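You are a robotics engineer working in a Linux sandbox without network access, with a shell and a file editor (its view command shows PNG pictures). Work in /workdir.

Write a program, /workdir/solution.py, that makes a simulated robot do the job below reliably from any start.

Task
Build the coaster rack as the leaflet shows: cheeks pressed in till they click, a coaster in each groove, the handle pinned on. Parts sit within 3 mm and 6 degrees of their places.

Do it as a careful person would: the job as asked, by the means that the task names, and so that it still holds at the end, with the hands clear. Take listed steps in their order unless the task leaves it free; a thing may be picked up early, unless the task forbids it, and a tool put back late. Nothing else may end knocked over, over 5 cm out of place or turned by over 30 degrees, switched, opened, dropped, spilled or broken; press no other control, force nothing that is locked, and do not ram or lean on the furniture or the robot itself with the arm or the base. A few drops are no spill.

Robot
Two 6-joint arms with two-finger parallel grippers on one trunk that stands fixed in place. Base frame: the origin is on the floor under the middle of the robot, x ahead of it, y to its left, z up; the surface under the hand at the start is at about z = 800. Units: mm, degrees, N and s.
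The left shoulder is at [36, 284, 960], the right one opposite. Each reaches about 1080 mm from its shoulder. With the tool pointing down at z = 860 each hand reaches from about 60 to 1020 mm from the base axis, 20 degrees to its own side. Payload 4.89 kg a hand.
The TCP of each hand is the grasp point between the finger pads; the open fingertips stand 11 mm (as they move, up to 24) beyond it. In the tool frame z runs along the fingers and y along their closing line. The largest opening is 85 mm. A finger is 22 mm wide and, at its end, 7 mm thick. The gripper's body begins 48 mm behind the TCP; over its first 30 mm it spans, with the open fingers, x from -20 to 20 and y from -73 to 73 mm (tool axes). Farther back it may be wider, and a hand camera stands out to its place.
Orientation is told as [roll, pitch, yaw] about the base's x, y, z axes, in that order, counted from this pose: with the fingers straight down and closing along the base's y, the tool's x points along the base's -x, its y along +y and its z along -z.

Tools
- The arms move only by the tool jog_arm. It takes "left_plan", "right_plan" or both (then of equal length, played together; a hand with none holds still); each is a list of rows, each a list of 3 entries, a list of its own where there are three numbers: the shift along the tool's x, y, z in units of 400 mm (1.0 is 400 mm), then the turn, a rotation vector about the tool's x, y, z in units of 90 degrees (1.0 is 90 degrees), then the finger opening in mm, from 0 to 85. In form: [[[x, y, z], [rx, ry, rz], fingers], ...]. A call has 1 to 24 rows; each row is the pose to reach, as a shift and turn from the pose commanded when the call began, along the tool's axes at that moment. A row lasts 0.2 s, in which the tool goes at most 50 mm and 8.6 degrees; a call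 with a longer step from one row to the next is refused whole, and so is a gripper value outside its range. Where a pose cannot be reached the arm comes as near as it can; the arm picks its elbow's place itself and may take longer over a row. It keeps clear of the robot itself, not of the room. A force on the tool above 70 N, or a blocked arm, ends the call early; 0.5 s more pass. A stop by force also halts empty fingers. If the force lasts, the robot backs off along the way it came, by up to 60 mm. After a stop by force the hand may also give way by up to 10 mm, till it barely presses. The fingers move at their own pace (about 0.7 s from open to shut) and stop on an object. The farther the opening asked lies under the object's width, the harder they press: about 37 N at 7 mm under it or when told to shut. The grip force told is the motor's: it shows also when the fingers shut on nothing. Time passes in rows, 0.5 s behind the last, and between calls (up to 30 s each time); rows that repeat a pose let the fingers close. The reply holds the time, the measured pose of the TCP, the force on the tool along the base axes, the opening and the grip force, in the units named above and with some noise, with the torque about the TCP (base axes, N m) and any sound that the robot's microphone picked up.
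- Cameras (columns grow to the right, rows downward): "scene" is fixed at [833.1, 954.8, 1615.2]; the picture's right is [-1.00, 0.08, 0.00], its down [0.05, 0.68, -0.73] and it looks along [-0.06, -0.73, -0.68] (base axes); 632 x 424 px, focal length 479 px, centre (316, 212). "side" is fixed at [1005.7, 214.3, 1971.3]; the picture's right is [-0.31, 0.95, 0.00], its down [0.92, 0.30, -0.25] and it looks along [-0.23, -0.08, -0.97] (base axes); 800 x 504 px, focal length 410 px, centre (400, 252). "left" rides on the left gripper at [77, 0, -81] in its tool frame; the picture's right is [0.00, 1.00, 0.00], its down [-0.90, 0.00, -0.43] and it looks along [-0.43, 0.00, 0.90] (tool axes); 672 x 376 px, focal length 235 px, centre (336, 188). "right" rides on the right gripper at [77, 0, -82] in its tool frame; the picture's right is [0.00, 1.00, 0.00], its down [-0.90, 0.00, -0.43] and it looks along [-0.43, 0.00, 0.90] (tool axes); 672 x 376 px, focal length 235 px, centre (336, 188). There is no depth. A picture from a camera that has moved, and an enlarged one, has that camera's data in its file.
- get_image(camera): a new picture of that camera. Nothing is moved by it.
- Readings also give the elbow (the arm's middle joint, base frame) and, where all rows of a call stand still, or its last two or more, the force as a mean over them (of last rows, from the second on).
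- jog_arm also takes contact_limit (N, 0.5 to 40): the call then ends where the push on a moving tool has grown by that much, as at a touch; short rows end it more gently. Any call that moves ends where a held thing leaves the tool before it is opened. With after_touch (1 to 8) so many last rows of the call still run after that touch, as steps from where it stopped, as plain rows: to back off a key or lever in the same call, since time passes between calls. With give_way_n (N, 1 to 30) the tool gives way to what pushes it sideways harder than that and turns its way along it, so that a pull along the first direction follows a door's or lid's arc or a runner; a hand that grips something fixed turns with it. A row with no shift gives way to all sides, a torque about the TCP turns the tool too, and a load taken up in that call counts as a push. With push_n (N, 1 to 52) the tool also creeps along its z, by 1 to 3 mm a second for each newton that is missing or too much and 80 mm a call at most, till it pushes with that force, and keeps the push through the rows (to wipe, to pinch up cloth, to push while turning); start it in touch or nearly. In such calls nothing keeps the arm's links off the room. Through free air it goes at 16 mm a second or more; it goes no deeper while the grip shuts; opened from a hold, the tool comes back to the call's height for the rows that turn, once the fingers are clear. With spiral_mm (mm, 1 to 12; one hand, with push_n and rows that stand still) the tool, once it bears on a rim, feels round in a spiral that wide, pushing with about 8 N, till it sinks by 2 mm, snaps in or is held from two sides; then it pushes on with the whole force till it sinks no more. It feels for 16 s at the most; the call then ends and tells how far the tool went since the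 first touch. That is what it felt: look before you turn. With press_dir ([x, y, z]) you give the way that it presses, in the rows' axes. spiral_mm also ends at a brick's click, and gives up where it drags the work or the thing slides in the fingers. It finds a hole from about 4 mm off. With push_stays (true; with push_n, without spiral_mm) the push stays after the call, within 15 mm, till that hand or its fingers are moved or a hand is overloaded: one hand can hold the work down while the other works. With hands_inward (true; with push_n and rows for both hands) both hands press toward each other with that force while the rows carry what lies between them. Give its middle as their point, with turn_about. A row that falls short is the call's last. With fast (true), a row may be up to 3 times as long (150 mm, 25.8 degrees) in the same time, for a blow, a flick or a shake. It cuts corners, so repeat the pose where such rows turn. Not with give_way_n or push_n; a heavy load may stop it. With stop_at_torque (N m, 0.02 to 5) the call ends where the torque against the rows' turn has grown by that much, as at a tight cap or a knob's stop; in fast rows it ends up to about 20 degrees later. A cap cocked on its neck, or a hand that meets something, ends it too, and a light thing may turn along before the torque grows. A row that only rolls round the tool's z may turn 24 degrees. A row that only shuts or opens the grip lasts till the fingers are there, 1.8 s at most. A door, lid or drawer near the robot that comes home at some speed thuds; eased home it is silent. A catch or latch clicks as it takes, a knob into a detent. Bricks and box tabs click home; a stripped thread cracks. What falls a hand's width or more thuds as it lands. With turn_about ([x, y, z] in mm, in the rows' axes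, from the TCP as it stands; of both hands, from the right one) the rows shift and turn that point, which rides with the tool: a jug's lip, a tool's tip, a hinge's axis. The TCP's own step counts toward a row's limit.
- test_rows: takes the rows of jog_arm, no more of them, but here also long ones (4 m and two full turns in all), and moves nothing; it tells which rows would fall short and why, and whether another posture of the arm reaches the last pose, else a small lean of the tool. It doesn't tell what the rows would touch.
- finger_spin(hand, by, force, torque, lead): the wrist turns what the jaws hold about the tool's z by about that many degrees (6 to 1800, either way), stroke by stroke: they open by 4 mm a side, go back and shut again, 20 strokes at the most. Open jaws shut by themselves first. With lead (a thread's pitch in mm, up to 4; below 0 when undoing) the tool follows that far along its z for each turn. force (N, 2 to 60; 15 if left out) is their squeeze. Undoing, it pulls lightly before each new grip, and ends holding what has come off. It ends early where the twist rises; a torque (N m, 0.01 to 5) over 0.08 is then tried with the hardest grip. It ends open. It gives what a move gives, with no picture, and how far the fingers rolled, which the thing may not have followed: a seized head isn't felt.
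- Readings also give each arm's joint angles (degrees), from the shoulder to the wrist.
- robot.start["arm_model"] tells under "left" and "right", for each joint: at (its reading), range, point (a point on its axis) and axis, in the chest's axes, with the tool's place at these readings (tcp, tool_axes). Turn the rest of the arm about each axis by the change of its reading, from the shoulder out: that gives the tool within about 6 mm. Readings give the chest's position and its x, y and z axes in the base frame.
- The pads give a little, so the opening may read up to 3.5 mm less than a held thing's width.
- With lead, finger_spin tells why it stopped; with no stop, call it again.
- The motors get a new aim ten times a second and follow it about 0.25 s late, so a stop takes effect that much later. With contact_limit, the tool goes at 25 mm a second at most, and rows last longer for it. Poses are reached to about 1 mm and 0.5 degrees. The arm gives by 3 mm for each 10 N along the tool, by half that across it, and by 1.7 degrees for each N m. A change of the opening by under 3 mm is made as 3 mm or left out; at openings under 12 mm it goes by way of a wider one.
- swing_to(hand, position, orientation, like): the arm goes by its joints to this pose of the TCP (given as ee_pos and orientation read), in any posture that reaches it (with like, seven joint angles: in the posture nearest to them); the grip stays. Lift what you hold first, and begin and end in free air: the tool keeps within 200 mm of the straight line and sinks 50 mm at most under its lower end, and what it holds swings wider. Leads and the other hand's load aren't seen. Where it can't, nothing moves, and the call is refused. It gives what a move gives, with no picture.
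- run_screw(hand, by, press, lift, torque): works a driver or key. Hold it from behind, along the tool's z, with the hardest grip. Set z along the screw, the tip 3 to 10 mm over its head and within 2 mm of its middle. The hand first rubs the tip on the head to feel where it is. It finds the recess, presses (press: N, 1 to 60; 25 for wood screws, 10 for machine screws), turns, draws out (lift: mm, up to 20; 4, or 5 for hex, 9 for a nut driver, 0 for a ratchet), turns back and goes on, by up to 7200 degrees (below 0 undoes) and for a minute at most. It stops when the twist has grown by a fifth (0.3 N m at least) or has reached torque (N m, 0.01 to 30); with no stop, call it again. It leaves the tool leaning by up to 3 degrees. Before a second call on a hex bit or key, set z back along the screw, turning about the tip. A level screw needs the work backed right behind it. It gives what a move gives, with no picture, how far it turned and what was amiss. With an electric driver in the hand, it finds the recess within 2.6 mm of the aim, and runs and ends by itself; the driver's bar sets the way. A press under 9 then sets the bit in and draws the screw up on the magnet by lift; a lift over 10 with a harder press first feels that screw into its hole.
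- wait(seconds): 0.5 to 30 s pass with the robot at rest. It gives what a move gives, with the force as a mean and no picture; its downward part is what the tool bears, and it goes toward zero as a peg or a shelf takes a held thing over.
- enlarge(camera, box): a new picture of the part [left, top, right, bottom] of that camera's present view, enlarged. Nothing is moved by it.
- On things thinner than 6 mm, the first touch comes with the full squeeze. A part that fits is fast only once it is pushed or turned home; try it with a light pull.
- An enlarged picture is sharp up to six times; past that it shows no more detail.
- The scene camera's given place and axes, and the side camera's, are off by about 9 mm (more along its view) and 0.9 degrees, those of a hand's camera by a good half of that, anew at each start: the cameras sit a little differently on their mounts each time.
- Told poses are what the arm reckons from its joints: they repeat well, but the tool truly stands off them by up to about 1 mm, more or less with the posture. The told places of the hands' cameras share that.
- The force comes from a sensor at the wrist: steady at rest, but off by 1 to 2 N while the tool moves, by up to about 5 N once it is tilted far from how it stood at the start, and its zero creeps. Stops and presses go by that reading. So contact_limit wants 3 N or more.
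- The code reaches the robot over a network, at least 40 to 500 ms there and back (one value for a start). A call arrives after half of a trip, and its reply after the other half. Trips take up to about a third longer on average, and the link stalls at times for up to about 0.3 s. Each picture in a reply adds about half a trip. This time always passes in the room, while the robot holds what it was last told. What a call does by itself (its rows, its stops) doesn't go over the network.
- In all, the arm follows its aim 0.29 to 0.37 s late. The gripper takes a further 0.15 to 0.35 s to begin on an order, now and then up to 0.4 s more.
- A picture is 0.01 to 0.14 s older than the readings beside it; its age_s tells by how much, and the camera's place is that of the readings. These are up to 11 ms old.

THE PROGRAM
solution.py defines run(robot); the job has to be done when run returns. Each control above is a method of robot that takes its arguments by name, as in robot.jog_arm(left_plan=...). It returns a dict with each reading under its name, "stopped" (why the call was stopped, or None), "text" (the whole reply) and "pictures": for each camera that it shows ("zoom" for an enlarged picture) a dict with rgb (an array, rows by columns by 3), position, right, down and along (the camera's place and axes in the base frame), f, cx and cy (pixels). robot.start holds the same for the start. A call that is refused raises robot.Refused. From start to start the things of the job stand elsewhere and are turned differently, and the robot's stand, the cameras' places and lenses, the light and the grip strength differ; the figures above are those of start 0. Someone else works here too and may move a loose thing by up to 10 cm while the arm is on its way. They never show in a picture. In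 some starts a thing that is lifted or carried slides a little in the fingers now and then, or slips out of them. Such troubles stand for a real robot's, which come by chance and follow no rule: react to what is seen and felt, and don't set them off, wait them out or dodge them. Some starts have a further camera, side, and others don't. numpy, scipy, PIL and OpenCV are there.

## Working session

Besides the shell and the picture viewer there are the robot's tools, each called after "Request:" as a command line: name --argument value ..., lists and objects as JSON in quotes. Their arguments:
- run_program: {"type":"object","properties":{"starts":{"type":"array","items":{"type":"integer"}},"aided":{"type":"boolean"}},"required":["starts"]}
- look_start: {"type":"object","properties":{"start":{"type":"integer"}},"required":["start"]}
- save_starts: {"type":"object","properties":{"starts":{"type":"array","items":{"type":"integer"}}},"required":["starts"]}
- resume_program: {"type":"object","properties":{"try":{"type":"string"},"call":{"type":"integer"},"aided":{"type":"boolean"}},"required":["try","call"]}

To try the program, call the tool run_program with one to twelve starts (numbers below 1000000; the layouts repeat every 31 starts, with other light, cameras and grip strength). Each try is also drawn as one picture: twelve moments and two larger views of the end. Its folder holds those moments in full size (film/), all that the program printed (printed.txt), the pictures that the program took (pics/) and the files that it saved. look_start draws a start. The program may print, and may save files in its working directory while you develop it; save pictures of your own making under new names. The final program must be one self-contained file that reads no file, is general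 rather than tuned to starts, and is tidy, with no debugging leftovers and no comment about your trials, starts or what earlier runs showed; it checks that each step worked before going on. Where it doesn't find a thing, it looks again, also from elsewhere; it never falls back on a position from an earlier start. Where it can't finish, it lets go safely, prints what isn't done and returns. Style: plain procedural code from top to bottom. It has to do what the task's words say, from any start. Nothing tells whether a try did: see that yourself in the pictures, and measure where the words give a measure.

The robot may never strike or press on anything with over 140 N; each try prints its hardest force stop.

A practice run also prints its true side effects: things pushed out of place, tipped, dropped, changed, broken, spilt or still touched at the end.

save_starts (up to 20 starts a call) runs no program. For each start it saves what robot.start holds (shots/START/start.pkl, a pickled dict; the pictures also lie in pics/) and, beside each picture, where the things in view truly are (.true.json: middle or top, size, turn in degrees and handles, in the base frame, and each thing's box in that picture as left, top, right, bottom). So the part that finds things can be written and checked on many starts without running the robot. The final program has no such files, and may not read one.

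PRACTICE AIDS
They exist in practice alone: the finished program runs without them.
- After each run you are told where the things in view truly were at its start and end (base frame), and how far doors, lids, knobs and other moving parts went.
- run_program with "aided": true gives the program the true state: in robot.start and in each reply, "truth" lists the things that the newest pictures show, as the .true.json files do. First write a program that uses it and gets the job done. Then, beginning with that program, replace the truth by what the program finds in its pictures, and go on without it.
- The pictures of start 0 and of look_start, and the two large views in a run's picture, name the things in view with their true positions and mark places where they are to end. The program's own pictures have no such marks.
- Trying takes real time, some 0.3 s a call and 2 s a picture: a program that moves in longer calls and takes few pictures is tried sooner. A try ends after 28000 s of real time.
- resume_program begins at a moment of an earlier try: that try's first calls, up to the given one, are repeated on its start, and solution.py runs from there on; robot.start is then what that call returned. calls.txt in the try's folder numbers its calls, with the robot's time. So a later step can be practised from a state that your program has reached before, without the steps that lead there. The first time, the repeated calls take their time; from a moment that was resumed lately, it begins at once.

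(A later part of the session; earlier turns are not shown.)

Request:
run_program --starts '[1,2,3,4,5,6,7,8,9,10,11,12]' --aided true

```text
start 1: the program ran to its end; ended at 147 s after 71 calls; force stops 0; side effects: none; picture: runs/020_start1/film.png
truly, at the start (base frame, mm): oiled coaster middle [947.0, 247.0, 859.0], turned -135.0 degrees; oiled coaster middle [921.0, 222.0, 859.0], turned -135.0 degrees; oiled coaster middle [896.0, 196.0, 859.0], turned -135.0 degrees; oiled coaster middle [870.0, 171.0, 859.0], turned -135.0 degrees; tusk pin middle [674.0, -127.0, 816.0], turned -8.0 degrees; tusk pin middle [524.0, -201.0, 807.0], turned 133.0 degrees; rack handle middle [802.0, 11.0, 822.0], turned -135.0 degrees; rack cheek middle [646.0, -54.0, 884.0], turned -135.0 degrees; rack cheek middle [612.0, -88.0, 884.0], turned -135.0 degrees; rack foot middle [737.0, 77.0, 819.0], turned -135.0 degrees; rack kit board middle [757.0, 57.0, 811.0], turned -135.0 degrees; clamp pad middle [702.0, -255.0, 830.0], slid to -0.0 (shut 0.0, open 30.0)
truly, at the end (base frame, mm): oiled coaster middle [947.0, 247.0, 859.0], turned -135.0 degrees; oiled coaster middle [921.0, 221.0, 859.0], turned -135.0 degrees; oiled coaster middle [896.0, 196.0, 859.0], turned -135.0 degrees; oiled coaster middle [870.0, 171.0, 859.0], turned -135.0 degrees; tusk pin middle [674.0, -127.0, 816.0], turned -8.0 degrees; tusk pin middle [524.0, -201.0, 807.0], turned 133.0 degrees; rack handle middle [801.0, 12.0, 822.0], turned -135.0 degrees; rack cheek middle [793.0, 133.0, 890.0], turned -135.0 degrees; rack cheek middle [681.0, 21.0, 890.0], turned -135.0 degrees; rack foot middle [737.0, 77.0, 819.0], turned -135.0 degrees; rack kit board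 middle [757.0, 57.0, 811.0], turned -135.0 degrees; pine blank middle [1004.0, -17.0, 834.0], turned -133.0 degrees; pine blank middle [1003.0, -17.0, 822.0], turned -133.0 degrees; pine blank middle [1003.0, -17.0, 810.0], turned -135.0 degrees; press platen middle [854.0, -278.0, 946.0], slid to -0.0 (shut 0.0, open 70.0); blue parts box middle [1043.0, 25.0, 822.0], turned -135.0 degrees
truly, parts that move: clamp pad slides from 0 (shut) to 30 (open) mm: -0 at the start, -0 to -0 on the way, -0 at the end; press platen slides from 0 (shut) to 70 (open) mm: -0 at the start, -0 to -0 on the way, -0 at the end; fittings drawer slides from 0 (shut) to 340 (open) mm: 0 at the start, 0 to 0 on the way, 0 at the end; transfer pusher slides from 0 (shut) to 122 (open) mm: -0 at the start, -0 to -0 on the way, -0 at the end
Stopped: there is no room to set a handle down. Not fitted: coaster, coaster, coaster, coaster, handle, pin, pin

start 2: the program ran to its end; ended at 659 s after 288 calls; force stops 0; side effects: none; picture: runs/020_start2/film.png
truly, at the start (base frame, mm): oiled coaster middle [876.0, 106.0, 859.0], turned -135.0 degrees; oiled coaster middle [851.0, 80.0, 859.0], turned -135.0 degrees; oiled coaster middle [825.0, 55.0, 859.0], turned -135.0 degrees; oiled coaster middle [800.0, 29.0, 859.0], turned -135.0 degrees; tusk pin middle [401.0, -240.0, 812.0], turned 12.0 degrees; tusk pin middle [536.0, -318.0, 817.0], turned -111.0 degrees; rack handle middle [607.0, -21.0, 813.0], turned -138.0 degrees; rack cheek middle [576.0, -195.0, 884.0], turned -135.0 degrees; rack cheek middle [542.0, -229.0, 884.0], turned -135.0 degrees; clamp pad middle [631.0, -397.0, 830.0], slid to -0.0 (shut 0.0, open 30.0); press platen middle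 [784.0, -420.0, 946.0], slid to -0.0 (shut 0.0, open 70.0); rack foot middle [666.0, -65.0, 819.0], turned -135.0 degrees; rack kit board middle [686.0, -85.0, 811.0], turned -135.0 degrees; black suction head middle [607.0, -600.0, 885.0], turned -135.0 degrees; grooved pine coaster middle [711.0, -519.0, 864.0], turned -135.0 degrees; transfer pusher middle [645.0, -601.0, 873.0], slid to -0.0 (shut 0.0, open 122.0)
truly, at the end (base frame, mm): oiled coaster middle [676.0, -55.0, 864.0], turned -135.0 degrees; oiled coaster middle [655.0, -76.0, 864.0], turned -135.0 degrees; oiled coaster middle [698.0, -35.0, 864.0], turned -135.0 degrees; oiled coaster middle [633.0, -97.0, 864.0], turned -135.0 degrees; tusk pin middle [725.0, -6.0, 945.0], turned 45.0 degrees; tusk pin middle [536.0, -318.0, 817.0], turned -111.0 degrees; rack handle middle [666.0, -66.0, 935.0], turned 45.0 degrees; rack cheek middle [722.0, -9.0, 890.0], turned -135.0 degrees; rack cheek middle [610.0, -121.0, 890.0], turned -135.0 degrees; clamp pad middle [631.0, -397.0, 830.0], slid to -0.0 (shut 0.0, open 30.0); press platen middle [784.0, -420.0, 946.0], slid to -0.0 (shut 0.0, open 70.0); rack foot middle [666.0, -65.0, 819.0], turned -135.0 degrees; grooved pine coaster middle [711.0, -519.0, 864.0], turned -135.0 degrees; rack kit board middle [686.0, -85.0, 811.0], turned -135.0 degrees; black suction head middle [607.0, -600.0, 885.0], turned -135.0 degrees; transfer pusher middle [645.0, -601.0, 873.0], slid to -0.0 (shut 0.0, open 122.0)
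truly, parts that move: clamp pad slides from 0 (shut) to 30 (open) mm: -0 at the start, -0 to -0 on the way, -0 at the end; press platen slides from 0 (shut) to 70 (open) mm: -0 at the start, -0 to -0 on the way, -0 at the end; transfer pusher slides from 0 (shut) to 122 (open) mm: -0 at the start, -0 to -0 on the way, -0 at the end; fittings drawer slides from 0 (shut) to 340 (open) mm: 0 at the start, 0 to 0 on the way, 0 at the end; packing drawer slides from 0 (shut) to 340 (open) mm: 0 at the start, 0 to 0 on the way, 0 at the end
Stopped: a pin would not go home. Not fitted: pin

start 3: the program ran to its end; ended at 422 s after 197 calls; force stops 0; side effects: none; picture: runs/020_start3/film.png
truly, at the start (base frame, mm): oiled coaster middle [395.0, 694.0, 859.0], turned -90.0 degrees; oiled coaster middle [395.0, 658.0, 859.0], turned -90.0 degrees; oiled coaster middle [395.0, 622.0, 859.0], turned -90.0 degrees; oiled coaster middle [395.0, 586.0, 859.0], turned -90.0 degrees; tusk pin middle [478.0, 228.0, 815.0], turned -166.0 degrees; tusk pin middle [501.0, 144.0, 807.0], turned 80.0 degrees; rack handle middle [506.0, 628.0, 812.0], turned -84.0 degrees; rack cheek middle [395.0, 269.0, 884.0], turned -90.0 degrees; rack cheek middle [395.0, 221.0, 884.0], turned -90.0 degrees; rack foot middle [367.0, 425.0, 819.0], turned -90.0 degrees; rack kit board middle [395.0, 425.0, 811.0], turned -90.0 degrees; pine blank middle [622.0, 547.0, 834.0], turned -88.0 degrees; pine blank middle [621.0, 547.0, 822.0], turned -88.0 degrees; cork scrap middle [657.0, -88.0, 879.0], turned -90.0 degrees; pine blank middle [622.0, 547.0, 810.0], turned -90.0 degrees; clamp pad middle [577.0, 166.0, 830.0], slid to -0.0 (shut 0.0, open 30.0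)
truly, at the end (base frame, mm): oiled coaster middle [422.0, 427.0, 867.0], turned -97.0 degrees; oiled coaster middle [368.0, 406.0, 865.0], turned -90.0 degrees; oiled coaster middle [368.0, 470.0, 864.0], turned -90.0 degrees; oiled coaster middle [368.0, 380.0, 864.0], turned -90.0 degrees; tusk pin middle [478.0, 228.0, 815.0], turned -166.0 degrees; tusk pin middle [501.0, 144.0, 807.0], turned 80.0 degrees; rack handle middle [506.0, 628.0, 812.0], turned -84.0 degrees; rack cheek middle [367.0, 504.0, 890.0], turned -90.0 degrees; rack cheek middle [367.0, 346.0, 890.0], turned -90.0 degrees; rack foot middle [367.0, 425.0, 819.0], turned -90.0 degrees; rack kit board middle [395.0, 425.0, 811.0], turned -90.0 degrees; fittings drawer middle [407.0, 343.0, 675.0], slid to 0.0 (shut 0.0, open 340.0); pine blank middle [622.0, 547.0, 834.0], turned -88.0 degrees; pine blank middle [621.0, 547.0, 822.0], turned -88.0 degrees; pine blank middle [622.0, 547.0, 810.0], turned -90.0 degrees; blue parts box middle [620.0, 605.0, 822.0], turned -90.0 degrees
truly, parts that move: clamp pad slides from 0 (shut) to 30 (open) mm: -0 at the start, -0 to -0 on the way, -0 at the end; press platen slides from 0 (shut) to 70 (open) mm: -0 at the start, -0 to -0 on the way, -0 at the end; fittings drawer slides from 0 (shut) to 340 (open) mm: 0 at the start, 0 to 0 on the way, 0 at the end
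Stopped: a coaster would not go home. Not fitted: coaster, handle, pin, pin

start 4: the program ran to its end; ended at 372 s after 164 calls; force stops 0; side effects: none; picture: runs/020_start4/film.png
truly, at the start (base frame, mm): oiled coaster middle [947.0, 247.0, 859.0], turned -135.0 degrees; oiled coaster middle [921.0, 221.0, 859.0], turned -135.0 degrees; oiled coaster middle [896.0, 196.0, 859.0], turned -135.0 degrees; oiled coaster middle [870.0, 170.0, 859.0], turned -135.0 degrees; tusk pin middle [479.0, -44.0, 807.0], turned -107.0 degrees; tusk pin middle [641.0, -208.0, 811.0], turned -11.0 degrees; rack handle middle [812.0, -6.0, 822.0], turned -154.0 degrees; rack cheek middle [646.0, -54.0, 884.0], turned -135.0 degrees; rack cheek middle [612.0, -88.0, 884.0], turned -135.0 degrees; clamp pad middle [702.0, -255.0, 830.0], slid to -0.0 (shut 0.0, open 30.0); rack foot middle [737.0, 76.0, 819.0], turned -135.0 degrees; clear acrylic offcut middle [453.0, -387.0, 755.0], turned -153.0 degrees; rack kit board middle [757.0, 57.0, 811.0], turned -135.0 degrees; short grey plastic strip middle [496.0, -451.0, 808.0], turned -135.0 degrees; press platen middle [854.0, -279.0, 946.0], slid to -0.0 (shut 0.0, open 70.0); cork scrap middle [580.0, -491.0, 879.0], turned -135.0 degrees
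truly, at the end (base frame, mm): oiled coaster middle [947.0, 247.0, 859.0], turned -135.0 degrees; oiled coaster middle [921.0, 221.0, 859.0], turned -135.0 degrees; oiled coaster middle [769.0, 108.0, 864.0], turned -135.0 degrees; oiled coaster middle [706.0, 45.0, 864.0], turned -135.0 degrees; tusk pin middle [479.0, -44.0, 807.0], turned -107.0 degrees; tusk pin middle [641.0, -208.0, 811.0], turned -11.0 degrees; rack handle middle [644.0, -58.0, 829.0], turned 134.0 degrees; rack cheek middle [793.0, 133.0, 890.0], turned -135.0 degrees; rack cheek middle [681.0, 21.0, 890.0], turned -135.0 degrees; coaster rack leaflet middle [1125.0, 433.0, 933.0], turned -136.0 degrees; pine blank middle [1082.0, 66.0, 834.0], turned -134.0 degrees; pine blank middle [1085.0, 66.0, 822.0], turned -135.0 degrees; rack foot middle [737.0, 77.0, 819.0], turned -135.0 degrees; pine blank middle [1083.0, 65.0, 810.0], turned -133.0 degrees; rack kit board middle [757.0, 57.0, 811.0], turned -135.0 degrees; cork pad middle [1188.0, 177.0, 811.0], turned -135.0 degrees
truly, parts that move: clamp pad slides from 0 (shut) to 30 (open) mm: -0 at the start, -0 to -0 on the way, -0 at the end; press platen slides from 0 (shut) to 70 (open) mm: -0 at the start, -0 to -0 on the way, -0 at the end; fittings drawer slides from 0 (shut) to 340 (open) mm: 0 at the start, 0 to 0 on the way, 0 at the end; transfer pusher slides from 0 (shut) to 122 (open) mm: -0 at the start, -0 to -0 on the way, -0 at the end; packing drawer slides from 0 (shut) to 340 (open) mm: 0 at the start, 0 to 0 on the way, 0 at the end
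Stopped: a coaster would not go home. Not fitted: coaster, coaster, handle, pin, pin

start 5: the program ran to its end; ended at 735 s after 265 calls; force stops 0; side effects: none; picture: runs/020_start5/film.png
truly, at the start (base frame, mm): oiled coaster middle [445.0, 794.0, 859.0], turned -90.0 degrees; oiled coaster middle [445.0, 758.0, 859.0], turned -90.0 degrees; oiled coaster middle [445.0, 722.0, 859.0], turned -90.0 degrees; oiled coaster middle [445.0, 686.0, 859.0], turned -90.0 degrees; tusk pin middle [380.0, 293.0, 816.0], turned -139.0 degrees; tusk pin middle [451.0, 181.0, 807.0], turned 156.0 degrees; rack handle middle [509.0, 525.0, 822.0], turned -90.0 degrees; rack cheek middle [445.0, 369.0, 884.0], turned -90.0 degrees; rack cheek middle [445.0, 321.0, 884.0], turned -90.0 degrees; coaster rack leaflet middle [479.0, 1078.0, 933.0], turned -91.0 degrees; cork scrap middle [707.0, 13.0, 879.0], turned -90.0 degrees; short grey plastic strip middle [620.0, -18.0, 808.0], turned -90.0 degrees; cork scrap middle [727.0, 11.0, 879.0], turned -90.0 degrees; black suction head middle [753.0, 105.0, 885.0], turned -90.0 degrees; clear acrylic offcut middle [544.0, -4.0, 755.0], turned -108.0 degrees; grey plastic plate middle [656.0, -19.0, 807.0], turned -90.0 degrees
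truly, at the end (base frame, mm): oiled coaster middle [417.0, 540.0, 864.0], turned -91.0 degrees; oiled coaster middle [417.0, 510.0, 864.0], turned -90.0 degrees; oiled coaster middle [417.0, 570.0, 864.0], turned 90.0 degrees; oiled coaster middle [416.0, 480.0, 864.0], turned -90.0 degrees; tusk pin middle [417.0, 440.0, 945.0], turned -90.0 degrees; tusk pin middle [418.0, 609.0, 945.0], turned 90.0 degrees; rack handle middle [417.0, 524.0, 935.0], turned -90.0 degrees; rack cheek middle [417.0, 604.0, 890.0], turned -91.0 degrees; rack cheek middle [417.0, 446.0, 890.0], turned -90.0 degrees; rack foot middle [417.0, 525.0, 819.0], turned -90.0 degrees; rack kit board middle [445.0, 525.0, 811.0], turned -90.0 degrees; pine blank middle [672.0, 647.0, 834.0], turned -88.0 degrees; pine blank middle [671.0, 647.0, 822.0], turned -88.0 degrees; blue parts box middle [670.0, 705.0, 822.0], turned -90.0 degrees; pine blank middle [669.0, 762.0, 834.0], turned -89.0 degrees; pine blank middle [670.0, 764.0, 822.0], turned -90.0 degrees
truly, parts that move: tools drawer slides from 0 (shut) to 340 (open) mm: 0 at the start, 0 to 0 on the way, 0 at the end; press platen slides from 0 (shut) to 70 (open) mm: -0 at the start, -0 to -0 on the way, -0 at the end; clamp pad slides from 0 (shut) to 30 (open) mm: -0 at the start, -0 to -0 on the way, -0 at the end; fittings drawer slides from 0 (shut) to 340 (open) mm: 0 at the start, 0 to 0 on the way, 0 at the end; transfer pusher slides from 0 (shut) to 122 (open) mm: -0 at the start, -0 to -0 on the way, -0 at the end; packing drawer slides from 0 (shut) to 340 (open) mm: 0 at the start, 0 to 0 on the way, 0 at the end

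start 6: the program ran to its end; ended at 386 s after 169 calls; force stops 0; side effects: none; picture: runs/020_start6/film.png
truly, at the start (base frame, mm): oiled coaster middle [911.0, 141.0, 859.0], turned -135.0 degrees; oiled coaster middle [886.0, 115.0, 859.0], turned -135.0 degrees; oiled coaster middle [861.0, 90.0, 859.0], turned -135.0 degrees; oiled coaster middle [835.0, 65.0, 859.0], turned -135.0 degrees; tusk pin middle [644.0, -209.0, 816.0], turned 24.0 degrees; tusk pin middle [514.0, -249.0, 816.0], turned 88.0 degrees; rack handle middle [767.0, -95.0, 822.0], turned -135.0 degrees; rack cheek middle [611.0, -160.0, 884.0], turned -135.0 degrees; rack cheek middle [577.0, -194.0, 884.0], turned -135.0 degrees; rack foot middle [701.0, -30.0, 819.0], turned -135.0 degrees; clamp pad middle [667.0, -361.0, 830.0], slid to -0.0 (shut 0.0, open 30.0); rack kit board middle [721.0, -49.0, 811.0], turned -135.0 degrees; clear acrylic offcut middle [417.0, -493.0, 755.0], turned -153.0 degrees; short grey plastic strip middle [461.0, -557.0, 808.0], turned -135.0 degrees
truly, at the end (base frame, mm): oiled coaster middle [911.0, 141.0, 859.0], turned -135.0 degrees; oiled coaster middle [886.0, 115.0, 859.0], turned -135.0 degrees; oiled coaster middle [733.0, 2.0, 864.0], turned -135.0 degrees; oiled coaster middle [670.0, -62.0, 864.0], turned -135.0 degrees; tusk pin middle [644.0, -209.0, 816.0], turned 24.0 degrees; tusk pin middle [514.0, -249.0, 816.0], turned 88.0 degrees; rack handle middle [580.0, -193.0, 829.0], turned 135.0 degrees; rack cheek middle [757.0, 26.0, 890.0], turned -135.0 degrees; rack cheek middle [646.0, -86.0, 890.0], turned -135.0 degrees; pine blank middle [1047.0, -40.0, 834.0], turned -134.0 degrees;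 coaster rack leaflet middle [1119.0, 350.0, 933.0], turned -132.0 degrees; pine blank middle [1050.0, -40.0, 822.0], turned -135.0 degrees; pine blank middle [1048.0, -41.0, 810.0], turned -133.0 degrees; cork pad middle [1153.0, 71.0, 811.0], turned -135.0 degrees; blue parts box middle [1008.0, -81.0, 822.0], turned -135.0 degrees; cork pad middle [1152.0, 69.0, 808.0], turned -138.0 degrees
truly, parts that move: clamp pad slides from 0 (shut) to 30 (open) mm: -0 at the start, -0 to -0 on the way, -0 at the end; press platen slides from 0 (shut) to 70 (open) mm: -0 at the start, -0 to -0 on the way, -0 at the end; fittings drawer slides from 0 (shut) to 340 (open) mm: 0 at the start, 0 to 0 on the way, 0 at the end; transfer pusher slides from 0 (shut) to 122 (open) mm: -0 at the start, -0 to -0 on the way, -0 at the end; packing drawer slides from 0 (shut) to 340 (open) mm: 0 at the start, 0 to 0 on the way, 0 at the end
Stopped: a coaster would not go home. Not fitted: coaster, coaster, handle, pin, pin

start 7: the program ran to its end; ended at 406 s after 206 calls; force stops 0; side effects: none; picture: runs/020_start7/film.png
truly, at the start (base frame, mm): oiled coaster middle [876.0, 106.0, 859.0], turned -135.0 degrees; oiled coaster middle [851.0, 80.0, 859.0], turned -135.0 degrees; oiled coaster middle [825.0, 55.0, 859.0], turned -135.0 degrees; oiled coaster middle [800.0, 29.0, 859.0], turned -135.0 degrees; tusk pin middle [429.0, -241.0, 816.0], turned 117.0 degrees; tusk pin middle [489.0, -413.0, 807.0], turned 121.0 degrees; rack handle middle [741.0, -148.0, 822.0], turned 66.0 degrees; rack cheek middle [576.0, -195.0, 884.0], turned -135.0 degrees; rack cheek middle [542.0, -229.0, 884.0], turned -135.0 degrees; clamp pad middle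 [631.0, -397.0, 830.0], slid to -0.0 (shut 0.0, open 30.0); press platen middle [784.0, -420.0, 946.0], slid to -0.0 (shut 0.0, open 70.0); rack foot middle [666.0, -65.0, 819.0], turned -135.0 degrees; black suction head middle [607.0, -600.0, 885.0], turned -135.0 degrees; grooved pine coaster middle [711.0, -519.0, 864.0], turned -135.0 degrees; rack kit board middle [686.0, -85.0, 811.0], turned -135.0 degrees; transfer pusher middle [645.0, -601.0, 873.0], slid to -0.0 (shut 0.0, open 122.0)
truly, at the end (base frame, mm): oiled coaster middle [677.0, -54.0, 864.0], turned -135.0 degrees; oiled coaster middle [655.0, -75.0, 864.0], turned -135.0 degrees; oiled coaster middle [697.0, -33.0, 864.0], turned -135.0 degrees; oiled coaster middle [634.0, -96.0, 864.0], turned -135.0 degrees; tusk pin middle [429.0, -241.0, 816.0], turned 117.0 degrees; tusk pin middle [489.0, -413.0, 807.0], turned 121.0 degrees; rack handle middle [741.0, -148.0, 822.0], turned 66.0 degrees; rack cheek middle [722.0, -9.0, 890.0], turned -135.0 degrees; rack cheek middle [610.0, -121.0, 890.0], turned -135.0 degrees; rack foot middle [666.0, -65.0, 819.0], turned -135.0 degrees; rack kit board middle [686.0, -85.0, 811.0], turned -135.0 degrees; pine blank middle [933.0, -159.0, 834.0], turned -133.0 degrees; pine blank middle [932.0, -158.0, 822.0], turned -133.0 degrees; pine blank middle [932.0, -159.0, 810.0], turned -135.0 degrees; blue parts box middle [972.0, -116.0, 822.0], turned -135.0 degrees; pine blank middle [1012.0, -75.0, 834.0], turned -134.0 degrees
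truly, parts that move: clamp pad slides from 0 (shut) to 30 (open) mm: -0 at the start, -0 to -0 on the way, -0 at the end; press platen slides from 0 (shut) to 70 (open) mm: -0 at the start, -0 to -0 on the way, -0 at the end; transfer pusher slides from 0 (shut) to 122 (open) mm: -0 at the start, -0 to -0 on the way, -0 at the end; fittings drawer slides from 0 (shut) to 340 (open) mm: 0 at the start, 0 to 0 on the way, 0 at the end
Stopped: a handle would not go home. Not fitted: handle, pin, pin

start 8: the program ran to its end; ended at 464 s after 198 calls; force stops 0; side effects: none; picture: runs/020_start8/film.png
truly, at the start (base frame, mm): oiled coaster middle [445.0, 694.0, 859.0], turned -90.0 degrees; oiled coaster middle [445.0, 658.0, 859.0], turned -90.0 degrees; oiled coaster middle [445.0, 622.0, 859.0], turned -90.0 degrees; oiled coaster middle [445.0, 586.0, 859.0], turned -90.0 degrees; tusk pin middle [526.0, 217.0, 815.0], turned -172.0 degrees; tusk pin middle [544.0, 153.0, 812.0], turned 34.0 degrees; rack handle middle [551.0, 367.0, 816.0], turned -105.0 degrees; rack cheek middle [445.0, 269.0, 884.0], turned -90.0 degrees; rack cheek middle [445.0, 221.0, 884.0], turned -90.0 degrees; coaster rack leaflet middle [424.0, 956.0, 933.0], turned -90.0 degrees; clamp pad middle [627.0, 166.0, 830.0], slid to -0.0 (shut 0.0, open 30.0); cork scrap middle [707.0, -88.0, 879.0], turned -90.0 degrees; black suction head middle [753.0, 5.0, 885.0], turned -90.0 degrees; short grey plastic strip middle [620.0, -118.0, 808.0], turned -90.0 degrees; cork scrap middle [727.0, -89.0, 879.0], turned -90.0 degrees; clear acrylic offcut middle [544.0, -104.0, 755.0], turned -108.0 degrees
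truly, at the end (base frame, mm): oiled coaster middle [419.0, 441.0, 864.0], turned -90.0 degrees; oiled coaster middle [418.0, 411.0, 864.0], turned -90.0 degrees; oiled coaster middle [418.0, 471.0, 864.0], turned -90.0 degrees; oiled coaster middle [418.0, 380.0, 864.0], turned -90.0 degrees; tusk pin middle [417.0, 341.0, 945.0], turned -90.0 degrees; tusk pin middle [417.0, 511.0, 945.0], turned 90.0 degrees; rack handle middle [418.0, 426.0, 935.0], turned -90.0 degrees; rack cheek middle [418.0, 505.0, 890.0], turned -90.0 degrees; rack cheek middle [418.0, 347.0, 890.0], turned -90.0 degrees; rack foot middle [418.0, 426.0, 819.0], turned -90.0 degrees; rack kit board middle [445.0, 425.0, 811.0], turned -90.0 degrees; clamp pad middle [627.0, 166.0, 830.0], slid to -0.0 (shut 0.0, open 30.0); press platen middle [751.0, 257.0, 946.0], slid to -0.0 (shut 0.0, open 70.0); fittings drawer middle [457.0, 343.0, 675.0], slid to 0.0 (shut 0.0, open 340.0); pine blank middle [672.0, 547.0, 834.0], turned -88.0 degrees; pine blank middle [671.0, 547.0, 822.0], turned -88.0 degrees
truly, parts that move: clamp pad slides from 0 (shut) to 30 (open) mm: -0 at the start, -0 to -0 on the way, -0 at the end; tools drawer slides from 0 (shut) to 340 (open) mm: 0 at the start, 0 to 0 on the way, 0 at the end; press platen slides from 0 (shut) to 70 (open) mm: -0 at the start, -0 to -0 on the way, -0 at the end; transfer pusher slides from 0 (shut) to 122 (open) mm: -0 at the start, -0 to -0 on the way, -0 at the end; fittings drawer slides from 0 (shut) to 340 (open) mm: 0 at the start, 0 to 0 on the way, 0 at the end

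start 9: the program ran to its end; ended at 225 s after 105 calls; force stops 0; side effects: none; picture: runs/020_start9/film.png
truly, at the start (base frame, mm): oiled coaster middle [947.0, 176.0, 859.0], turned -135.0 degrees; oiled coaster middle [921.0, 151.0, 859.0], turned -135.0 degrees; oiled coaster middle [896.0, 125.0, 859.0], turned -135.0 degrees; oiled coaster middle [870.0, 100.0, 859.0], turned -135.0 degrees; tusk pin middle [629.0, 7.0, 807.0], turned -125.0 degrees; tusk pin middle [527.0, -287.0, 807.0], turned 114.0 degrees; rack handle middle [802.0, -59.0, 822.0], turned -135.0 degrees; rack cheek middle [646.0, -124.0, 884.0], turned -135.0 degrees; rack cheek middle [612.0, -158.0, 884.0], turned -135.0 degrees; rack foot middle [737.0, 6.0, 819.0], turned -135.0 degrees; clamp pad middle [702.0, -326.0, 830.0], slid to -0.0 (shut 0.0, open 30.0); rack kit board middle [757.0, -14.0, 811.0], turned -135.0 degrees; clear acrylic offcut middle [453.0, -458.0, 755.0], turned -153.0 degrees; short grey plastic strip middle [496.0, -522.0, 808.0], turned -135.0 degrees; cork scrap middle [580.0, -562.0, 879.0], turned -135.0 degrees; grey plastic plate middle [521.0, -549.0, 807.0], turned -135.0 degrees
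truly, at the end (base frame, mm): oiled coaster middle [947.0, 176.0, 859.0], turned -135.0 degrees; oiled coaster middle [921.0, 151.0, 859.0], turned -135.0 degrees; oiled coaster middle [896.0, 125.0, 859.0], turned -135.0 degrees; oiled coaster middle [870.0, 100.0, 859.0], turned -135.0 degrees; tusk pin middle [551.0, -122.0, 816.0], turned -135.0 degrees; tusk pin middle [527.0, -287.0, 807.0], turned 114.0 degrees; rack handle middle [802.0, -59.0, 822.0], turned -135.0 degrees; rack cheek middle [792.0, 61.0, 890.0], turned -135.0 degrees; rack cheek middle [680.0, -50.0, 890.0], turned -135.0 degrees; rack foot middle [736.0, 6.0, 819.0], turned -135.0 degrees; rack kit board middle [757.0, -14.0, 811.0], turned -135.0 degrees; pine blank middle [1004.0, -88.0, 834.0], turned -133.0 degrees; pine blank middle [1003.0, -87.0, 822.0], turned -133.0 degrees; pine blank middle [1003.0, -88.0, 810.0], turned -135.0 degrees; blue parts box middle [1043.0, -46.0, 822.0], turned -135.0 degrees; pine blank middle [1082.0, -4.0, 834.0], turned -134.0 degrees
truly, parts that move: clamp pad slides from 0 (shut) to 30 (open) mm: -0 at the start, -0 to -0 on the way, -0 at the end; press platen slides from 0 (shut) to 70 (open) mm: -0 at the start, -0 to -0 on the way, -0 at the end; fittings drawer slides from 0 (shut) to 340 (open) mm: 0 at the start, 0 to 0 on the way, 0 at the end; transfer pusher slides from 0 (shut) to 122 (open) mm: -0 at the start, -0 to -0 on the way, -0 at the end; packing drawer slides from 0 (shut) to 340 (open) mm: 0 at the start, 0 to 0 on the way, 0 at the end
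Stopped: a handle could not be moved aside. Not fitted: coaster, coaster, coaster, coaster, handle, pin, pin

start 10: the program ran to its end; ended at 164 s after 73 calls; force stops 0; side effects: none; picture: runs/020_start10/film.png
truly, at the start (base frame, mm): oiled coaster middle [445.0, 794.0, 859.0], turned -90.0 degrees; oiled coaster middle [445.0, 758.0, 859.0], turned -90.0 degrees; oiled coaster middle [445.0, 722.0, 859.0], turned -90.0 degrees; oiled coaster middle [445.0, 686.0, 859.0], turned -90.0 degrees; tusk pin middle [390.0, 288.0, 816.0], turned 168.0 degrees; tusk pin middle [545.0, 256.0, 812.0], turned 178.0 degrees; rack handle middle [509.0, 525.0, 822.0], turned -90.0 degrees; rack cheek middle [445.0, 369.0, 884.0], turned -90.0 degrees; rack cheek middle [445.0, 321.0, 884.0], turned -90.0 degrees; rack foot middle [417.0, 525.0, 819.0], turned -90.0 degrees; rack kit board middle [445.0, 525.0, 811.0], turned -90.0 degrees; cork scrap middle [707.0, 13.0, 879.0], turned -90.0 degrees; short grey plastic strip middle [620.0, -18.0, 808.0], turned -90.0 degrees; cork scrap middle [727.0, 11.0, 879.0], turned -90.0 degrees; long grey plastic bar middle [620.0, -81.0, 809.0], turned -90.0 degrees; grey plastic plate middle [656.0, -19.0, 807.0], turned -90.0 degrees
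truly, at the end (base frame, mm): oiled coaster middle [445.0, 794.0, 859.0], turned -90.0 degrees; oiled coaster middle [445.0, 758.0, 859.0], turned -90.0 degrees; oiled coaster middle [445.0, 722.0, 859.0], turned -90.0 degrees; oiled coaster middle [445.0, 686.0, 859.0], turned -90.0 degrees; tusk pin middle [390.0, 288.0, 816.0], turned 168.0 degrees; tusk pin middle [545.0, 256.0, 812.0], turned 178.0 degrees; rack handle middle [509.0, 525.0, 822.0], turned -90.0 degrees; rack cheek middle [416.0, 517.0, 887.0], turned -90.0 degrees; rack cheek middle [445.0, 321.0, 884.0], turned -90.0 degrees
truly, parts that move: clamp pad slides from 0 (shut) to 30 (open) mm: -0 at the start, -0 to -0 on the way, -0 at the end; press platen slides from 0 (shut) to 70 (open) mm: -0 at the start, -0 to -0 on the way, -0 at the end; fittings drawer slides from 0 (shut) to 340 (open) mm: 0 at the start, 0 to 0 on the way, 0 at the end; transfer pusher slides from 0 (shut) to 122 (open) mm: -0 at the start, -0 to -0 on the way, -0 at the end
Stopped: a cheek was not found. Not fitted: cheek, cheek, coaster, coaster, coaster, coaster, handle, pin, pin

start 11: the program ran to its end; ended at 264 s after 109 calls; force stops 0; side effects: none; picture: runs/020_start11/film.png
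truly, at the start (base frame, mm): oiled coaster middle [445.0, 794.0, 859.0], turned -90.0 degrees; oiled coaster middle [445.0, 758.0, 859.0], turned -90.0 degrees; oiled coaster middle [445.0, 722.0, 859.0], turned -90.0 degrees; oiled coaster middle [445.0, 686.0, 859.0], turned -90.0 degrees; tusk pin middle [375.0, 374.0, 816.0], turned -3.0 degrees; tusk pin middle [524.0, 206.0, 811.0], turned 104.0 degrees; rack handle middle [505.0, 570.0, 822.0], turned 86.0 degrees; rack cheek middle [445.0, 369.0, 884.0], turned -90.0 degrees; rack cheek middle [445.0, 321.0, 884.0], turned -90.0 degrees; rack foot middle [417.0, 525.0, 819.0], turned -90.0 degrees; rack kit board middle [445.0, 525.0, 811.0], turned -90.0 degrees; short grey plastic strip middle [620.0, -18.0, 808.0], turned -90.0 degrees; cork scrap middle [708.0, 12.0, 879.0], turned -90.0 degrees; clear acrylic offcut middle [544.0, -4.0, 755.0], turned -108.0 degrees; cork scrap middle [728.0, 11.0, 879.0], turned -90.0 degrees; grey plastic plate middle [656.0, -20.0, 807.0], turned -90.0 degrees
truly, at the end (base frame, mm): oiled coaster middle [445.0, 794.0, 859.0], turned -90.0 degrees; oiled coaster middle [445.0, 758.0, 859.0], turned -90.0 degrees; oiled coaster middle [445.0, 722.0, 859.0], turned -90.0 degrees; oiled coaster middle [445.0, 686.0, 859.0], turned -90.0 degrees; tusk pin middle [375.0, 374.0, 816.0], turned -3.0 degrees; tusk pin middle [524.0, 205.0, 811.0], turned 104.0 degrees; rack handle middle [505.0, 570.0, 822.0], turned 86.0 degrees; rack cheek middle [418.0, 604.0, 890.0], turned -90.0 degrees; rack cheek middle [450.0, 471.0, 834.0], turned 0.0 degrees; rack foot middle [418.0, 525.0, 819.0], turned -90.0 degrees; rack kit board middle [445.0, 525.0, 811.0], turned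 -90.0 degrees; clamp pad middle [627.0, 266.0, 830.0], slid to -0.0 (shut 0.0, open 30.0); fittings drawer middle [457.0, 443.0, 675.0], slid to 0.0 (shut 0.0, open 340.0); press platen middle [751.0, 357.0, 946.0], slid to -0.0 (shut 0.0, open 70.0); pine blank middle [672.0, 647.0, 834.0], turned -88.0 degrees; pine blank middle [671.0, 647.0, 822.0], turned -88.0 degrees
truly, parts that move: press platen slides from 0 (shut) to 70 (open) mm: -0 at the start, -0 to -0 on the way, -0 at the end; clamp pad slides from 0 (shut) to 30 (open) mm: -0 at the start, -0 to -0 on the way, -0 at the end; transfer pusher slides from 0 (shut) to 122 (open) mm: -0 at the start, -0 to -0 on the way, -0 at the end; fittings drawer slides from 0 (shut) to 340 (open) mm: 0 at the start, 0 to 0 on the way, 0 at the end
Stopped: a cheek would not go home. Not fitted: cheek, coaster, coaster, coaster, coaster, handle, pin, pin

start 12: the program ran to its end; ended at 524 s after 219 calls; force stops 0; side effects: none; picture: runs/020_start12/film.png
truly, at the start (base frame, mm): oiled coaster middle [876.0, 176.0, 859.0], turned -135.0 degrees; oiled coaster middle [851.0, 151.0, 859.0], turned -135.0 degrees; oiled coaster middle [825.0, 125.0, 859.0], turned -135.0 degrees; oiled coaster middle [800.0, 100.0, 859.0], turned -135.0 degrees; tusk pin middle [442.0, -140.0, 815.0], turned -79.0 degrees; tusk pin middle [473.0, -302.0, 807.0], turned 76.0 degrees; rack handle middle [730.0, -33.0, 822.0], turned -140.0 degrees; rack cheek middle [576.0, -124.0, 884.0], turned -135.0 degrees; rack cheek middle [542.0, -158.0, 884.0], turned -135.0 degrees; clamp pad middle [631.0, -326.0, 830.0], slid to -0.0 (shut 0.0, open 30.0); rack foot middle [666.0, 6.0, 819.0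], turned -135.0 degrees; rack kit board middle [686.0, -14.0, 811.0], turned -135.0 degrees; press platen middle [783.0, -349.0, 946.0], slid to -0.0 (shut 0.0, open 70.0); clear acrylic offcut middle [382.0, -458.0, 755.0], turned -153.0 degrees; black suction head middle [607.0, -529.0, 885.0], turned -135.0 degrees; short grey plastic strip middle [426.0, -522.0, 808.0], turned -135.0 degrees
truly, at the end (base frame, mm): oiled coaster middle [676.0, 15.0, 864.0], turned -135.0 degrees; oiled coaster middle [655.0, -6.0, 864.0], turned -135.0 degrees; oiled coaster middle [698.0, 36.0, 864.0], turned -135.0 degrees; oiled coaster middle [634.0, -27.0, 864.0], turned -135.0 degrees; tusk pin middle [606.0, -55.0, 945.0], turned -135.0 degrees; tusk pin middle [725.0, 65.0, 945.0], turned 45.0 degrees; rack handle middle [666.0, 5.0, 935.0], turned -135.0 degrees; rack cheek middle [722.0, 61.0, 890.0], turned -135.0 degrees; rack cheek middle [610.0, -51.0, 890.0], turned -135.0 degrees; rack foot middle [666.0, 5.0, 819.0], turned -135.0 degrees; rack kit board middle [686.0, -14.0, 811.0], turned -135.0 degrees; pine blank middle [933.0, -88.0, 834.0], turned -133.0 degrees; pine blank middle [932.0, -88.0, 822.0], turned -133.0 degrees; pine blank middle [932.0, -88.0, 810.0], turned -135.0 degrees; blue parts box middle [972.0, -46.0, 822.0], turned -135.0 degrees; pine blank middle [1012.0, -5.0, 834.0], turned -134.0 degrees
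truly, parts that move: clamp pad slides from 0 (shut) to 30 (open) mm: -0 at the start, -0 to -0 on the way, -0 at the end; press platen slides from 0 (shut) to 70 (open) mm: -0 at the start, -0 to -0 on the way, -0 at the end; fittings drawer slides from 0 (shut) to 340 (open) mm: 0 at the start, 0 to 0 on the way, 0 at the end; transfer pusher slides from 0 (shut) to 122 (open) mm: -0 at the start, -0 to -0 on the way, -0 at the end; packing drawer slides from 0 (shut) to 340 (open) mm: 0 at the start, 0 to 0 on the way, 0 at the end
```

```bash
cd /workdir; cat > L <<'E'
#!/bin/sh
# L run start [from-line-count]
grep -v ' stop stopped in row [0-9]* : touch\| lined \| rack \[' runs/$1_start$2/log.txt | tail -n ${3:-1000} | sed 's/array//g; s/  */ /g; s/\[ /[/g; s/\. / /g; s/\.\]/]/g; s/\.,/,/g; s/-0 /0 /g' | cut -c1-${4:-170}
E
chmod +x L; echo "== 1"; ./L 020 1 8; echo "== 2"; ./L 020 2 16; echo "== 3"; ./L 020 3 26; echo "== 4"; ./L 020 4 8;  echo "== 6"; ./L 020 6 6
```

```text
== 1
 116.5 hemmed? handle 7 0.0 99
 122.8 colours handle [(([0, 59, 0]), 0.93), (([-28, 71, 180]), 0.65)]
 122.8 closely handle @[0 64.2 22 ] y0 t0 TRUE d[-0.5 1.2 0.4] y0 t0 0.89
 122.8 loose plan handle 0.02 [0 0 19.5 0 180 -0.2] 55
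 130.8 hover handle [0.3 0 0 0 0 0 ] 0.93 @[0.3 64.1 22 ] y0 t0 TRUE d[-0.8 1.3 0.4] y0 t0
 138.0 took handle 44.1 23.8 [0.3 0.4 -0.8 -0.2 0.2 0 ]
 138.0 aside handle None
 139.9 stop stopped in row 3 : the force on the tool changed by as much [0.0, -0.7, 1.9]
== 2
 625.3 plan pin (2.3, ([-5, -0, 22, -180, 0, 0]), 30, 102.5)
 631.3 colours pin [(([287, 68, -156]), 1.0), (([255, 56, 12]), 0.71)]
 631.3 closely pin @[270.7 59.1 16.9] y-156 t1 TRUE d[0.9 -0.8 0.5] y24 t0 0.89
 631.3 plan pin (2.3, ([-5, -0, 22, -180, 0, 0]), 30, 102.5)
 637.6 colours pin [(([287, 68, -156]), 0.99), (([257, 56, 12]), 0.74)]
 637.6 closely pin @[270.5 58.6 17.5] y-156 t1 TRUE d[1 -0.3 -0.2] y24 t0 0.87
 637.6 plan pin (2.3, ([-5, -0, 22, -180, 0, 0]), 30, 102.5)
 643.9 colours pin [(([287, 68, -156]), 1.0), (([257, 56, 12]), 0.72)]
 643.9 closely pin @[270.6 58.8 17 ] y-156 t0 TRUE d[1 -0.5 0.3] y24 t0 0.85
 643.9 plan pin (2.3, ([-5, -0, 22, -180, 0, 0]), 30, 102.5)
 650.2 colours pin [(([287, 66, -162]), 0.99), (([257, 56, 12]), 0.74)]
 650.2 closely pin @[270.6 59 17 ] y-156 t1 TRUE d[1 -0.7 0.3] y24 t0 0.91
 650.2 plan pin (2.3, ([-5, -0, 22, -180, 0, 0]), 30, 102.5)
 656.4 colours pin [(([287, 68, -156]), 0.99), (([257, 56, 12]), 0.75)]
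 656.4 closely pin @[270.5 59.1 16.7] y-156 t0 TRUE d[1.1 -0.8 0.7] y24 t0 0.91
 656.4 plan pin (2.3, ([-5, -0, 22, -180, 0, 0]), 30, 102.5)
== 3
 408.3 grip coaster [-0.4 2.1 0.1 0.3 0.1 0.4] 0.78 @[-16.3 17.2 87 ] y0 t1 TRUE d[2.6 2.8 -0.5] y0 t1
 408.3 slid? [-2.3 2.2 2.5 0.3 1.4 0.2] 0.8
 408.3 way coaster [[-15, 17, 87], [-15, -28, 87], [-15, -28, 86]]
 413.9 short r_width: 85.2
right_grip_force: 0.1
right_joint angles: [23.7, -43.5, 0.0, 110.4, 67.0, 90.0, 23.8]
right_elbow: [-211.0, -531.1, 1268.0]
left joints allow a turn about the tool's z of: [120.0, -220.0]
chest position: [-0.1, 0.1, 960.0]
chest axes: [[1.0, 0.0, 0.0], [0.0, 1.0, 0.0], [0.0, 0.0, 1.0]]
 413.9 grip coaster [-0.4 2.1 0.1 0.3 0.1 0.4] 0.78 @[-16.3 17.2 87 ] y0 t1 TRUE d[2.6 2.8 -0.5] y0 t1
 416.6 stop stopped in row 7 : the force on the tool changed by as much [0.5, 0.3, 0.6]
 421.1 short r_width: 85.2
right_grip_force: 0.0
right_joint angles: [23.7, -43.5, 0.0, 110.4, 67.0, 90.0, 23.8]
right_elbow: [-211.0, -531.1, 1268.0]
left joints allow a turn about the tool's z of: [120.0, -220.0]
chest position: [-0.1, 0.1, 960.0]
chest axes: [[1.0, 0.0, 0.0], [0.0, 1.0, 0.0], [0.0, 0.0, 1.0]]
 422.1 short er_width: 85.2
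right_grip_force: 0.0
right_joint angles: [23.7, -43.5, 0.0, 110.4, 67.0, 90.0, 23.8]
right_elbow: [-211.0, -531.1, 1268.0]
left joints allow a turn about the tool's z of: [120.0, -10.0]
chest position: [-0.1, 0.1, 960.0]
chest axes: [[1.0, 0.0, 0.0], [0.0, 1.0, 0.0], [0.0, 0.0, 1.0]]
== 4
 356.2 closely coaster @[-233.1 0.7 58.8] y0 t0 TRUE d[0.1 -1.7 1.3] y0 t0 0.81
 356.2 plan coaster (6.1, ([0 , 0 , 38.5, -127.3, 127.3, 0 ]), 20, 15.0)
 362.8 colours coaster [(([-227, -7, -6]), 0.35), (([-267, 1, 0]), 0.3)]
 362.8 closely coaster @[-233.2 0.9 58.5] y0 t0 TRUE d[0.3 -1.8 1.6] y0 t0 0.83
 362.8 plan coaster (6.1, ([0 , 0 , 38.5, -127.3, 127.3, 0 ]), 20, 15.0)
 369.4 colours coaster [(([-227, -7, 174]), 0.38), (([-267, 3, 0]), 0.3)]
 369.4 closely coaster @[-233.1 0.5 59 ] y180 t0 TRUE d[0.1 -1.5 1.1] y0 t0 0.81
 369.4 plan coaster (6.1, ([0 , 0 , 38.5, -127.3, 127.3, 0 ]), 20, 15.0)
== 6
 376.2 colours coaster [(([-227, 16, 6]), 0.41), (([-267, 2, 0]), 0.3)]
 376.2 closely coaster @[-233.2 0.4 58.9] y0 t0 TRUE d[-0.7 -0.5 0.8] y0 t0 0.78
 376.2 plan coaster (6.1, ([0 , 0 , 38.5, -127.3, 127.3, 0 ]), 20, 15.0)
 383.2 colours coaster [(([-227, 14, 6]), 0.39), (([-267, 2, 0]), 0.3)]
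 383.2 closely coaster @[-232.9 0.4 58.7] y0 t0 TRUE d[-1 -0.5 1 ] y0 t0 0.78
 383.2 plan coaster (6.1, ([0 , 0 , 38.5, -127.3, 127.3, 0 ]), 20, 15.0)
```

```bash
cd /workdir; echo "== 7"; ./L 020 7 8; echo "== 9"; ./L 020 9 14; echo "== 10"; ./L 020 10 24; echo "== 11"; ./L 020 11 30
```

```text
== 7
 391.4 closely handle @[5.8 84.1 22.2] y21 t0 TRUE d[0.3 -1.4 0.2] y-159 t0 0.9
 391.4 plan handle (3.0, ([38 , 0 , 19.5, 0 , 180 , 0 ]), 55, 0.0)
 397.3 colours handle [(([10, 88, -156]), 0.93), (([-18, 76, 18]), 0.79)]
 397.3 closely handle @[5.8 83.9 22 ] y21 t0 TRUE d[0.3 -1.2 0.5] y-159 t0 0.92
 397.3 plan handle (3.0, ([38 , 0 , 19.5, 0 , 180 , 0 ]), 55, 0.0)
 403.2 colours handle [(([10, 86, 24]), 0.93), (([-18, 74, 18]), 0.73)]
 403.2 closely handle @[5.8 84.2 21.9] y21 t0 TRUE d[0.3 -1.5 0.5] y-159 t0 0.91
 403.2 plan handle (3.0, ([38 , 0 , 19.5, 0 , 180 , 0 ]), 55, 0.0)
== 9
 194.9 closely handle @[0.1 64.1 22.1] y0 t0 TRUE d[-1.2 -0.9 1 ] y0 t0 0.91
 194.9 loose plan handle 0.0 [0 0 19.5 0 180 0 ] 55
 201.8 colours handle [(([0, 70, 0]), 0.96), (([-28, 58, 180]), 0.68)]
 201.8 closely handle @[0.2 64 21.9] y0 t0 TRUE d[-1.3 -0.9 1.2] y0 t0 0.92
 201.8 loose plan handle 0.01 [0 0 19.5 179.9 0 0 ] 55
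 208.4 colours handle [(([2, 70, 0]), 0.97), (([-26, 58, 180]), 0.74)]
 208.4 closely handle @[0.1 64.1 22.1] y0 t0 TRUE d[-1.2 -0.9 1 ] y0 t0 0.9
 208.4 loose plan handle 0.01 [0 0 19.5 179.9 0 0 ] 55
 215.0 colours handle [(([2, 70, 0]), 0.96), (([-26, 58, 180]), 0.74)]
 215.0 closely handle @[0.2 64 22.1] y0 t0 TRUE d[-1.3 -0.8 1 ] y0 t0 0.87
 215.0 loose plan handle 0.04 [0 -0.1 19.5 0 180 0.5] 55
 221.6 colours handle [(([2, 70, 0]), 0.96), (([-26, 58, 180]), 0.73)]
 221.6 closely handle @[0.1 64.1 21.8] y0 t0 TRUE d[-1.2 -1 1.3] y0 t0 0.9
 221.6 loose plan handle 0.01 [0 0 19.5 0 180 0.1] 55
== 10
 45.1 colours handle [(([-4, 59, 0]), 0.92), (([26, 65, 180]), 0.69)]
 45.1 colours pin [(([234, -73, 78]), 0.75), (([268, 83, 90]), 0.66)]
 45.1 colours pin [(([268, 83, 90]), 0.66), (([266, 113, -90]), 0.52)]
 45.1 hemmed? handle 2 0.0 0.0
 45.1 hemmed? pin 2 1.5 0.0
 45.1 hemmed? pin 2 2.3 2.3
 45.1 plan cheek (0.4, ([0 , 0 , 60 , -127.3, 127.3, 0 ]), 26, -79.0)
 56.2 hover cheek [-0.3 -0.3 0 -0.2 -0.2 -0.2] 0.91 @[155.7 -0.3 84 ] y0 t0 TRUE d[0.8 0.1 0.3] y0 t0
 64.4 took cheek 12.0 39.6 [-0.2 0.1 0.2 -0.1 -0.2 -0.2]
 64.4 way cheek [[156, -1, 105], [117, -24, 99], [69, -28, 111], [21, -28, 111], [-27, -28, 111], [-79, -28, 111], [-79, -28, 111]]
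 80.3 stop stopped in row 11 : the force on the tool changed by as muc [-0.3, 2.2, 3.9]
 80.3 LOST cheek @[-24.7 -28.1 112.8] y0 t0 TRUE d[33.2 -1.2 -26.5] y0 t33
 88.6 colours cheek [(([-3, -2, -96]), 0.51), (([-19, -34, 12]), 0.31)]
 88.6 closely cheek @[-25.4 -27.3 95.1] y1 t3 TRUE d[33.8 -1.9 -7.8] y0 t33 0.37
 103.8 colours cheek [(([-52, -29, -150]), 0.55), (([-4, -25, 6]), 0.53)]
 112.4 colours cheek [(([-12, -5, 96]), 0.41), (([-22, -39, 180]), 0.29)]
 112.4 closely cheek @[-15.1 -8.8 105.3] y95 t2 TRUE d[23.5 -20.4 -18 ] y0 t33 0.27
 119.8 colours cheek [(([0, -5, -102]), 0.56), (([-22, -31, 18]), 0.35)]
 119.8 closely cheek @[-4.7 -23.9 103 ] y3 t1 TRUE d[13.1 -5.3 -15.6] y0 t33 0.25
 142.3 colours cheek [(([-6, -13, 138]), 0.57), (([-314, 151, -102]), 0.49)]
 150.4 colours cheek [(([4, -5, -90]), 0.54), (([-22, -31, 12]), 0.33)]
 150.4 closely cheek @[5 -2.7 101.7] y-89 t2 TRUE d[3.4 -26.5 -14.3] y0 t33 0.25
 160.4 colours cheek [(([-274, 191, 36]), 0.79), (([-354, 177, 120]), 0.69)]
 160.4 closely cheek @[-312.1 150.3 336.2] y-101 t1 TRUE d[320.6 -179.6 -248.9] y0 t33 0.39
== 11
 192.2 grip cheek [-0.3 0.1 0 -0.5 -1.2 0 ] 0.52 @[79 -27.2 111.4] y0 t1 TRUE d[14.1 21.6 -27.4] y-5 t24
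 192.2 slid? [-8.6 0 4.2 -0.6 4.9 0 ] 0.61
 198.5 stop stopped in row 3 : the force on the tool changed by as much [-0.3, -1.2, 0.7]
 198.5 grip cheek [-1.4 -0.2 1.4 0.1 -0.6 0.2] 0.53 @[79.1 -25.9 109.9] y0 t1 TRUE d[14 20.3 -27 ] y-5 t24
 198.5 slid? [3.3 -0.1 -2.5 0.2 -3.7 0.2] 0.6
 198.5 way cheek [[79, -28, 111], [79, -28, 111]]
 205.2 grip cheek [-1.1 -0.2 1.1 0.2 -0.6 0.2] 0.53 @[79.4 -26.2 110.2] y-1 t1 TRUE d[13.7 20.6 -27.2] y-5 t24
 205.2 slid? [1.4 -0.1 6.7 0.2 -2.9 0.1] 0.59
 211.4 stop stopped in row 3 : the force on the tool changed by as much [-0.2, -1.3, 1.5]
 211.4 grip cheek [-1.7 -0.1 1.4 0.5 -0.6 0.2] 0.58 @[78.8 -25.9 110 ] y0 t1 TRUE d[14.3 20.3 -27.1] y-5 t25
 211.4 slid? [-5.7 -0.1 2.4 0.4 2.3 0 ] 0.6
 211.4 way cheek [[79, -28, 111], [79, -28, 111]]
 219.0 grip cheek [-1.1 -0.1 1 0.3 -1.1 0.2] 0.56 @[78.9 -26.4 110.1] y0 t1 TRUE d[14.2 20.7 -27.2] y-5 t25
 219.0 slid? [0.3 0 0.1 0.3 -2 0.1] 0.6
 225.6 stop stopped in row 3 : the force on the tool changed by as much [-0.3, -1.3, 1.4]
 225.6 grip cheek [-1.4 0.1 0.6 0 -1 0.1] 0.54 @[79.1 -26.1 110.7] y0 t1 TRUE d[14 20.5 -27.8] y-5 t24
 225.6 slid? [-8.4 0 5.2 -0.1 4 0.1] 0.6
 225.6 way cheek [[79, -28, 111], [79, -28, 111]]
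 232.7 grip cheek [-0.9 0 0.4 0 -1.2 0.1] 0.55 @[79.1 -26.3 110.8] y0 t1 TRUE d[14 20.7 -27.9] y-5 t24
 232.7 slid? [0.4 0 -0.5 0 -2.1 0.1] 0.59
 239.1 stop stopped in row 3 : the force on the tool changed by as much [-0.7, -1.3, 1.5]
 239.1 grip cheek [-0.6 0.2 0 -0.1 -1.2 0.1] 0.53 @[79 -26.3 111.3] y0 t1 TRUE d[14.1 20.7 -28.3] y-5 t24
 239.1 slid? [2.8 0.1 -2.3 -0.1 -3.5 0.2] 0.6
 239.1 way cheek [[79, -28, 111], [79, -28, 111]]
 245.5 grip cheek [-1 0.1 0.5 -0.2 -0.9 0.1] 0.51 @[79.1 -25.9 111 ] y0 t1 TRUE d[14 20.3 -28 ] y-5 t24
 245.5 slid? [4.6 0.2 -1.6 -0.1 -4.8 0.2] 0.6
 251.6 stop stopped in row 3 : the force on the tool changed by as much [-0.6, -0.9, 1.5]
 251.6 grip cheek [-0.4 0.3 0.1 -0.2 -1.5 0.1] 0.53 @[78.8 -26.6 110.9] y0 t1 TRUE d[14.3 21 -28 ] y-5 t25
 251.6 slid? [2.6 0.3 -2.1 -0.2 -3.5 0.1] 0.59
 257.6 stop stopped in row 3 : the force on the tool changed by as much [-0.7, -1.3, 1.4]
```

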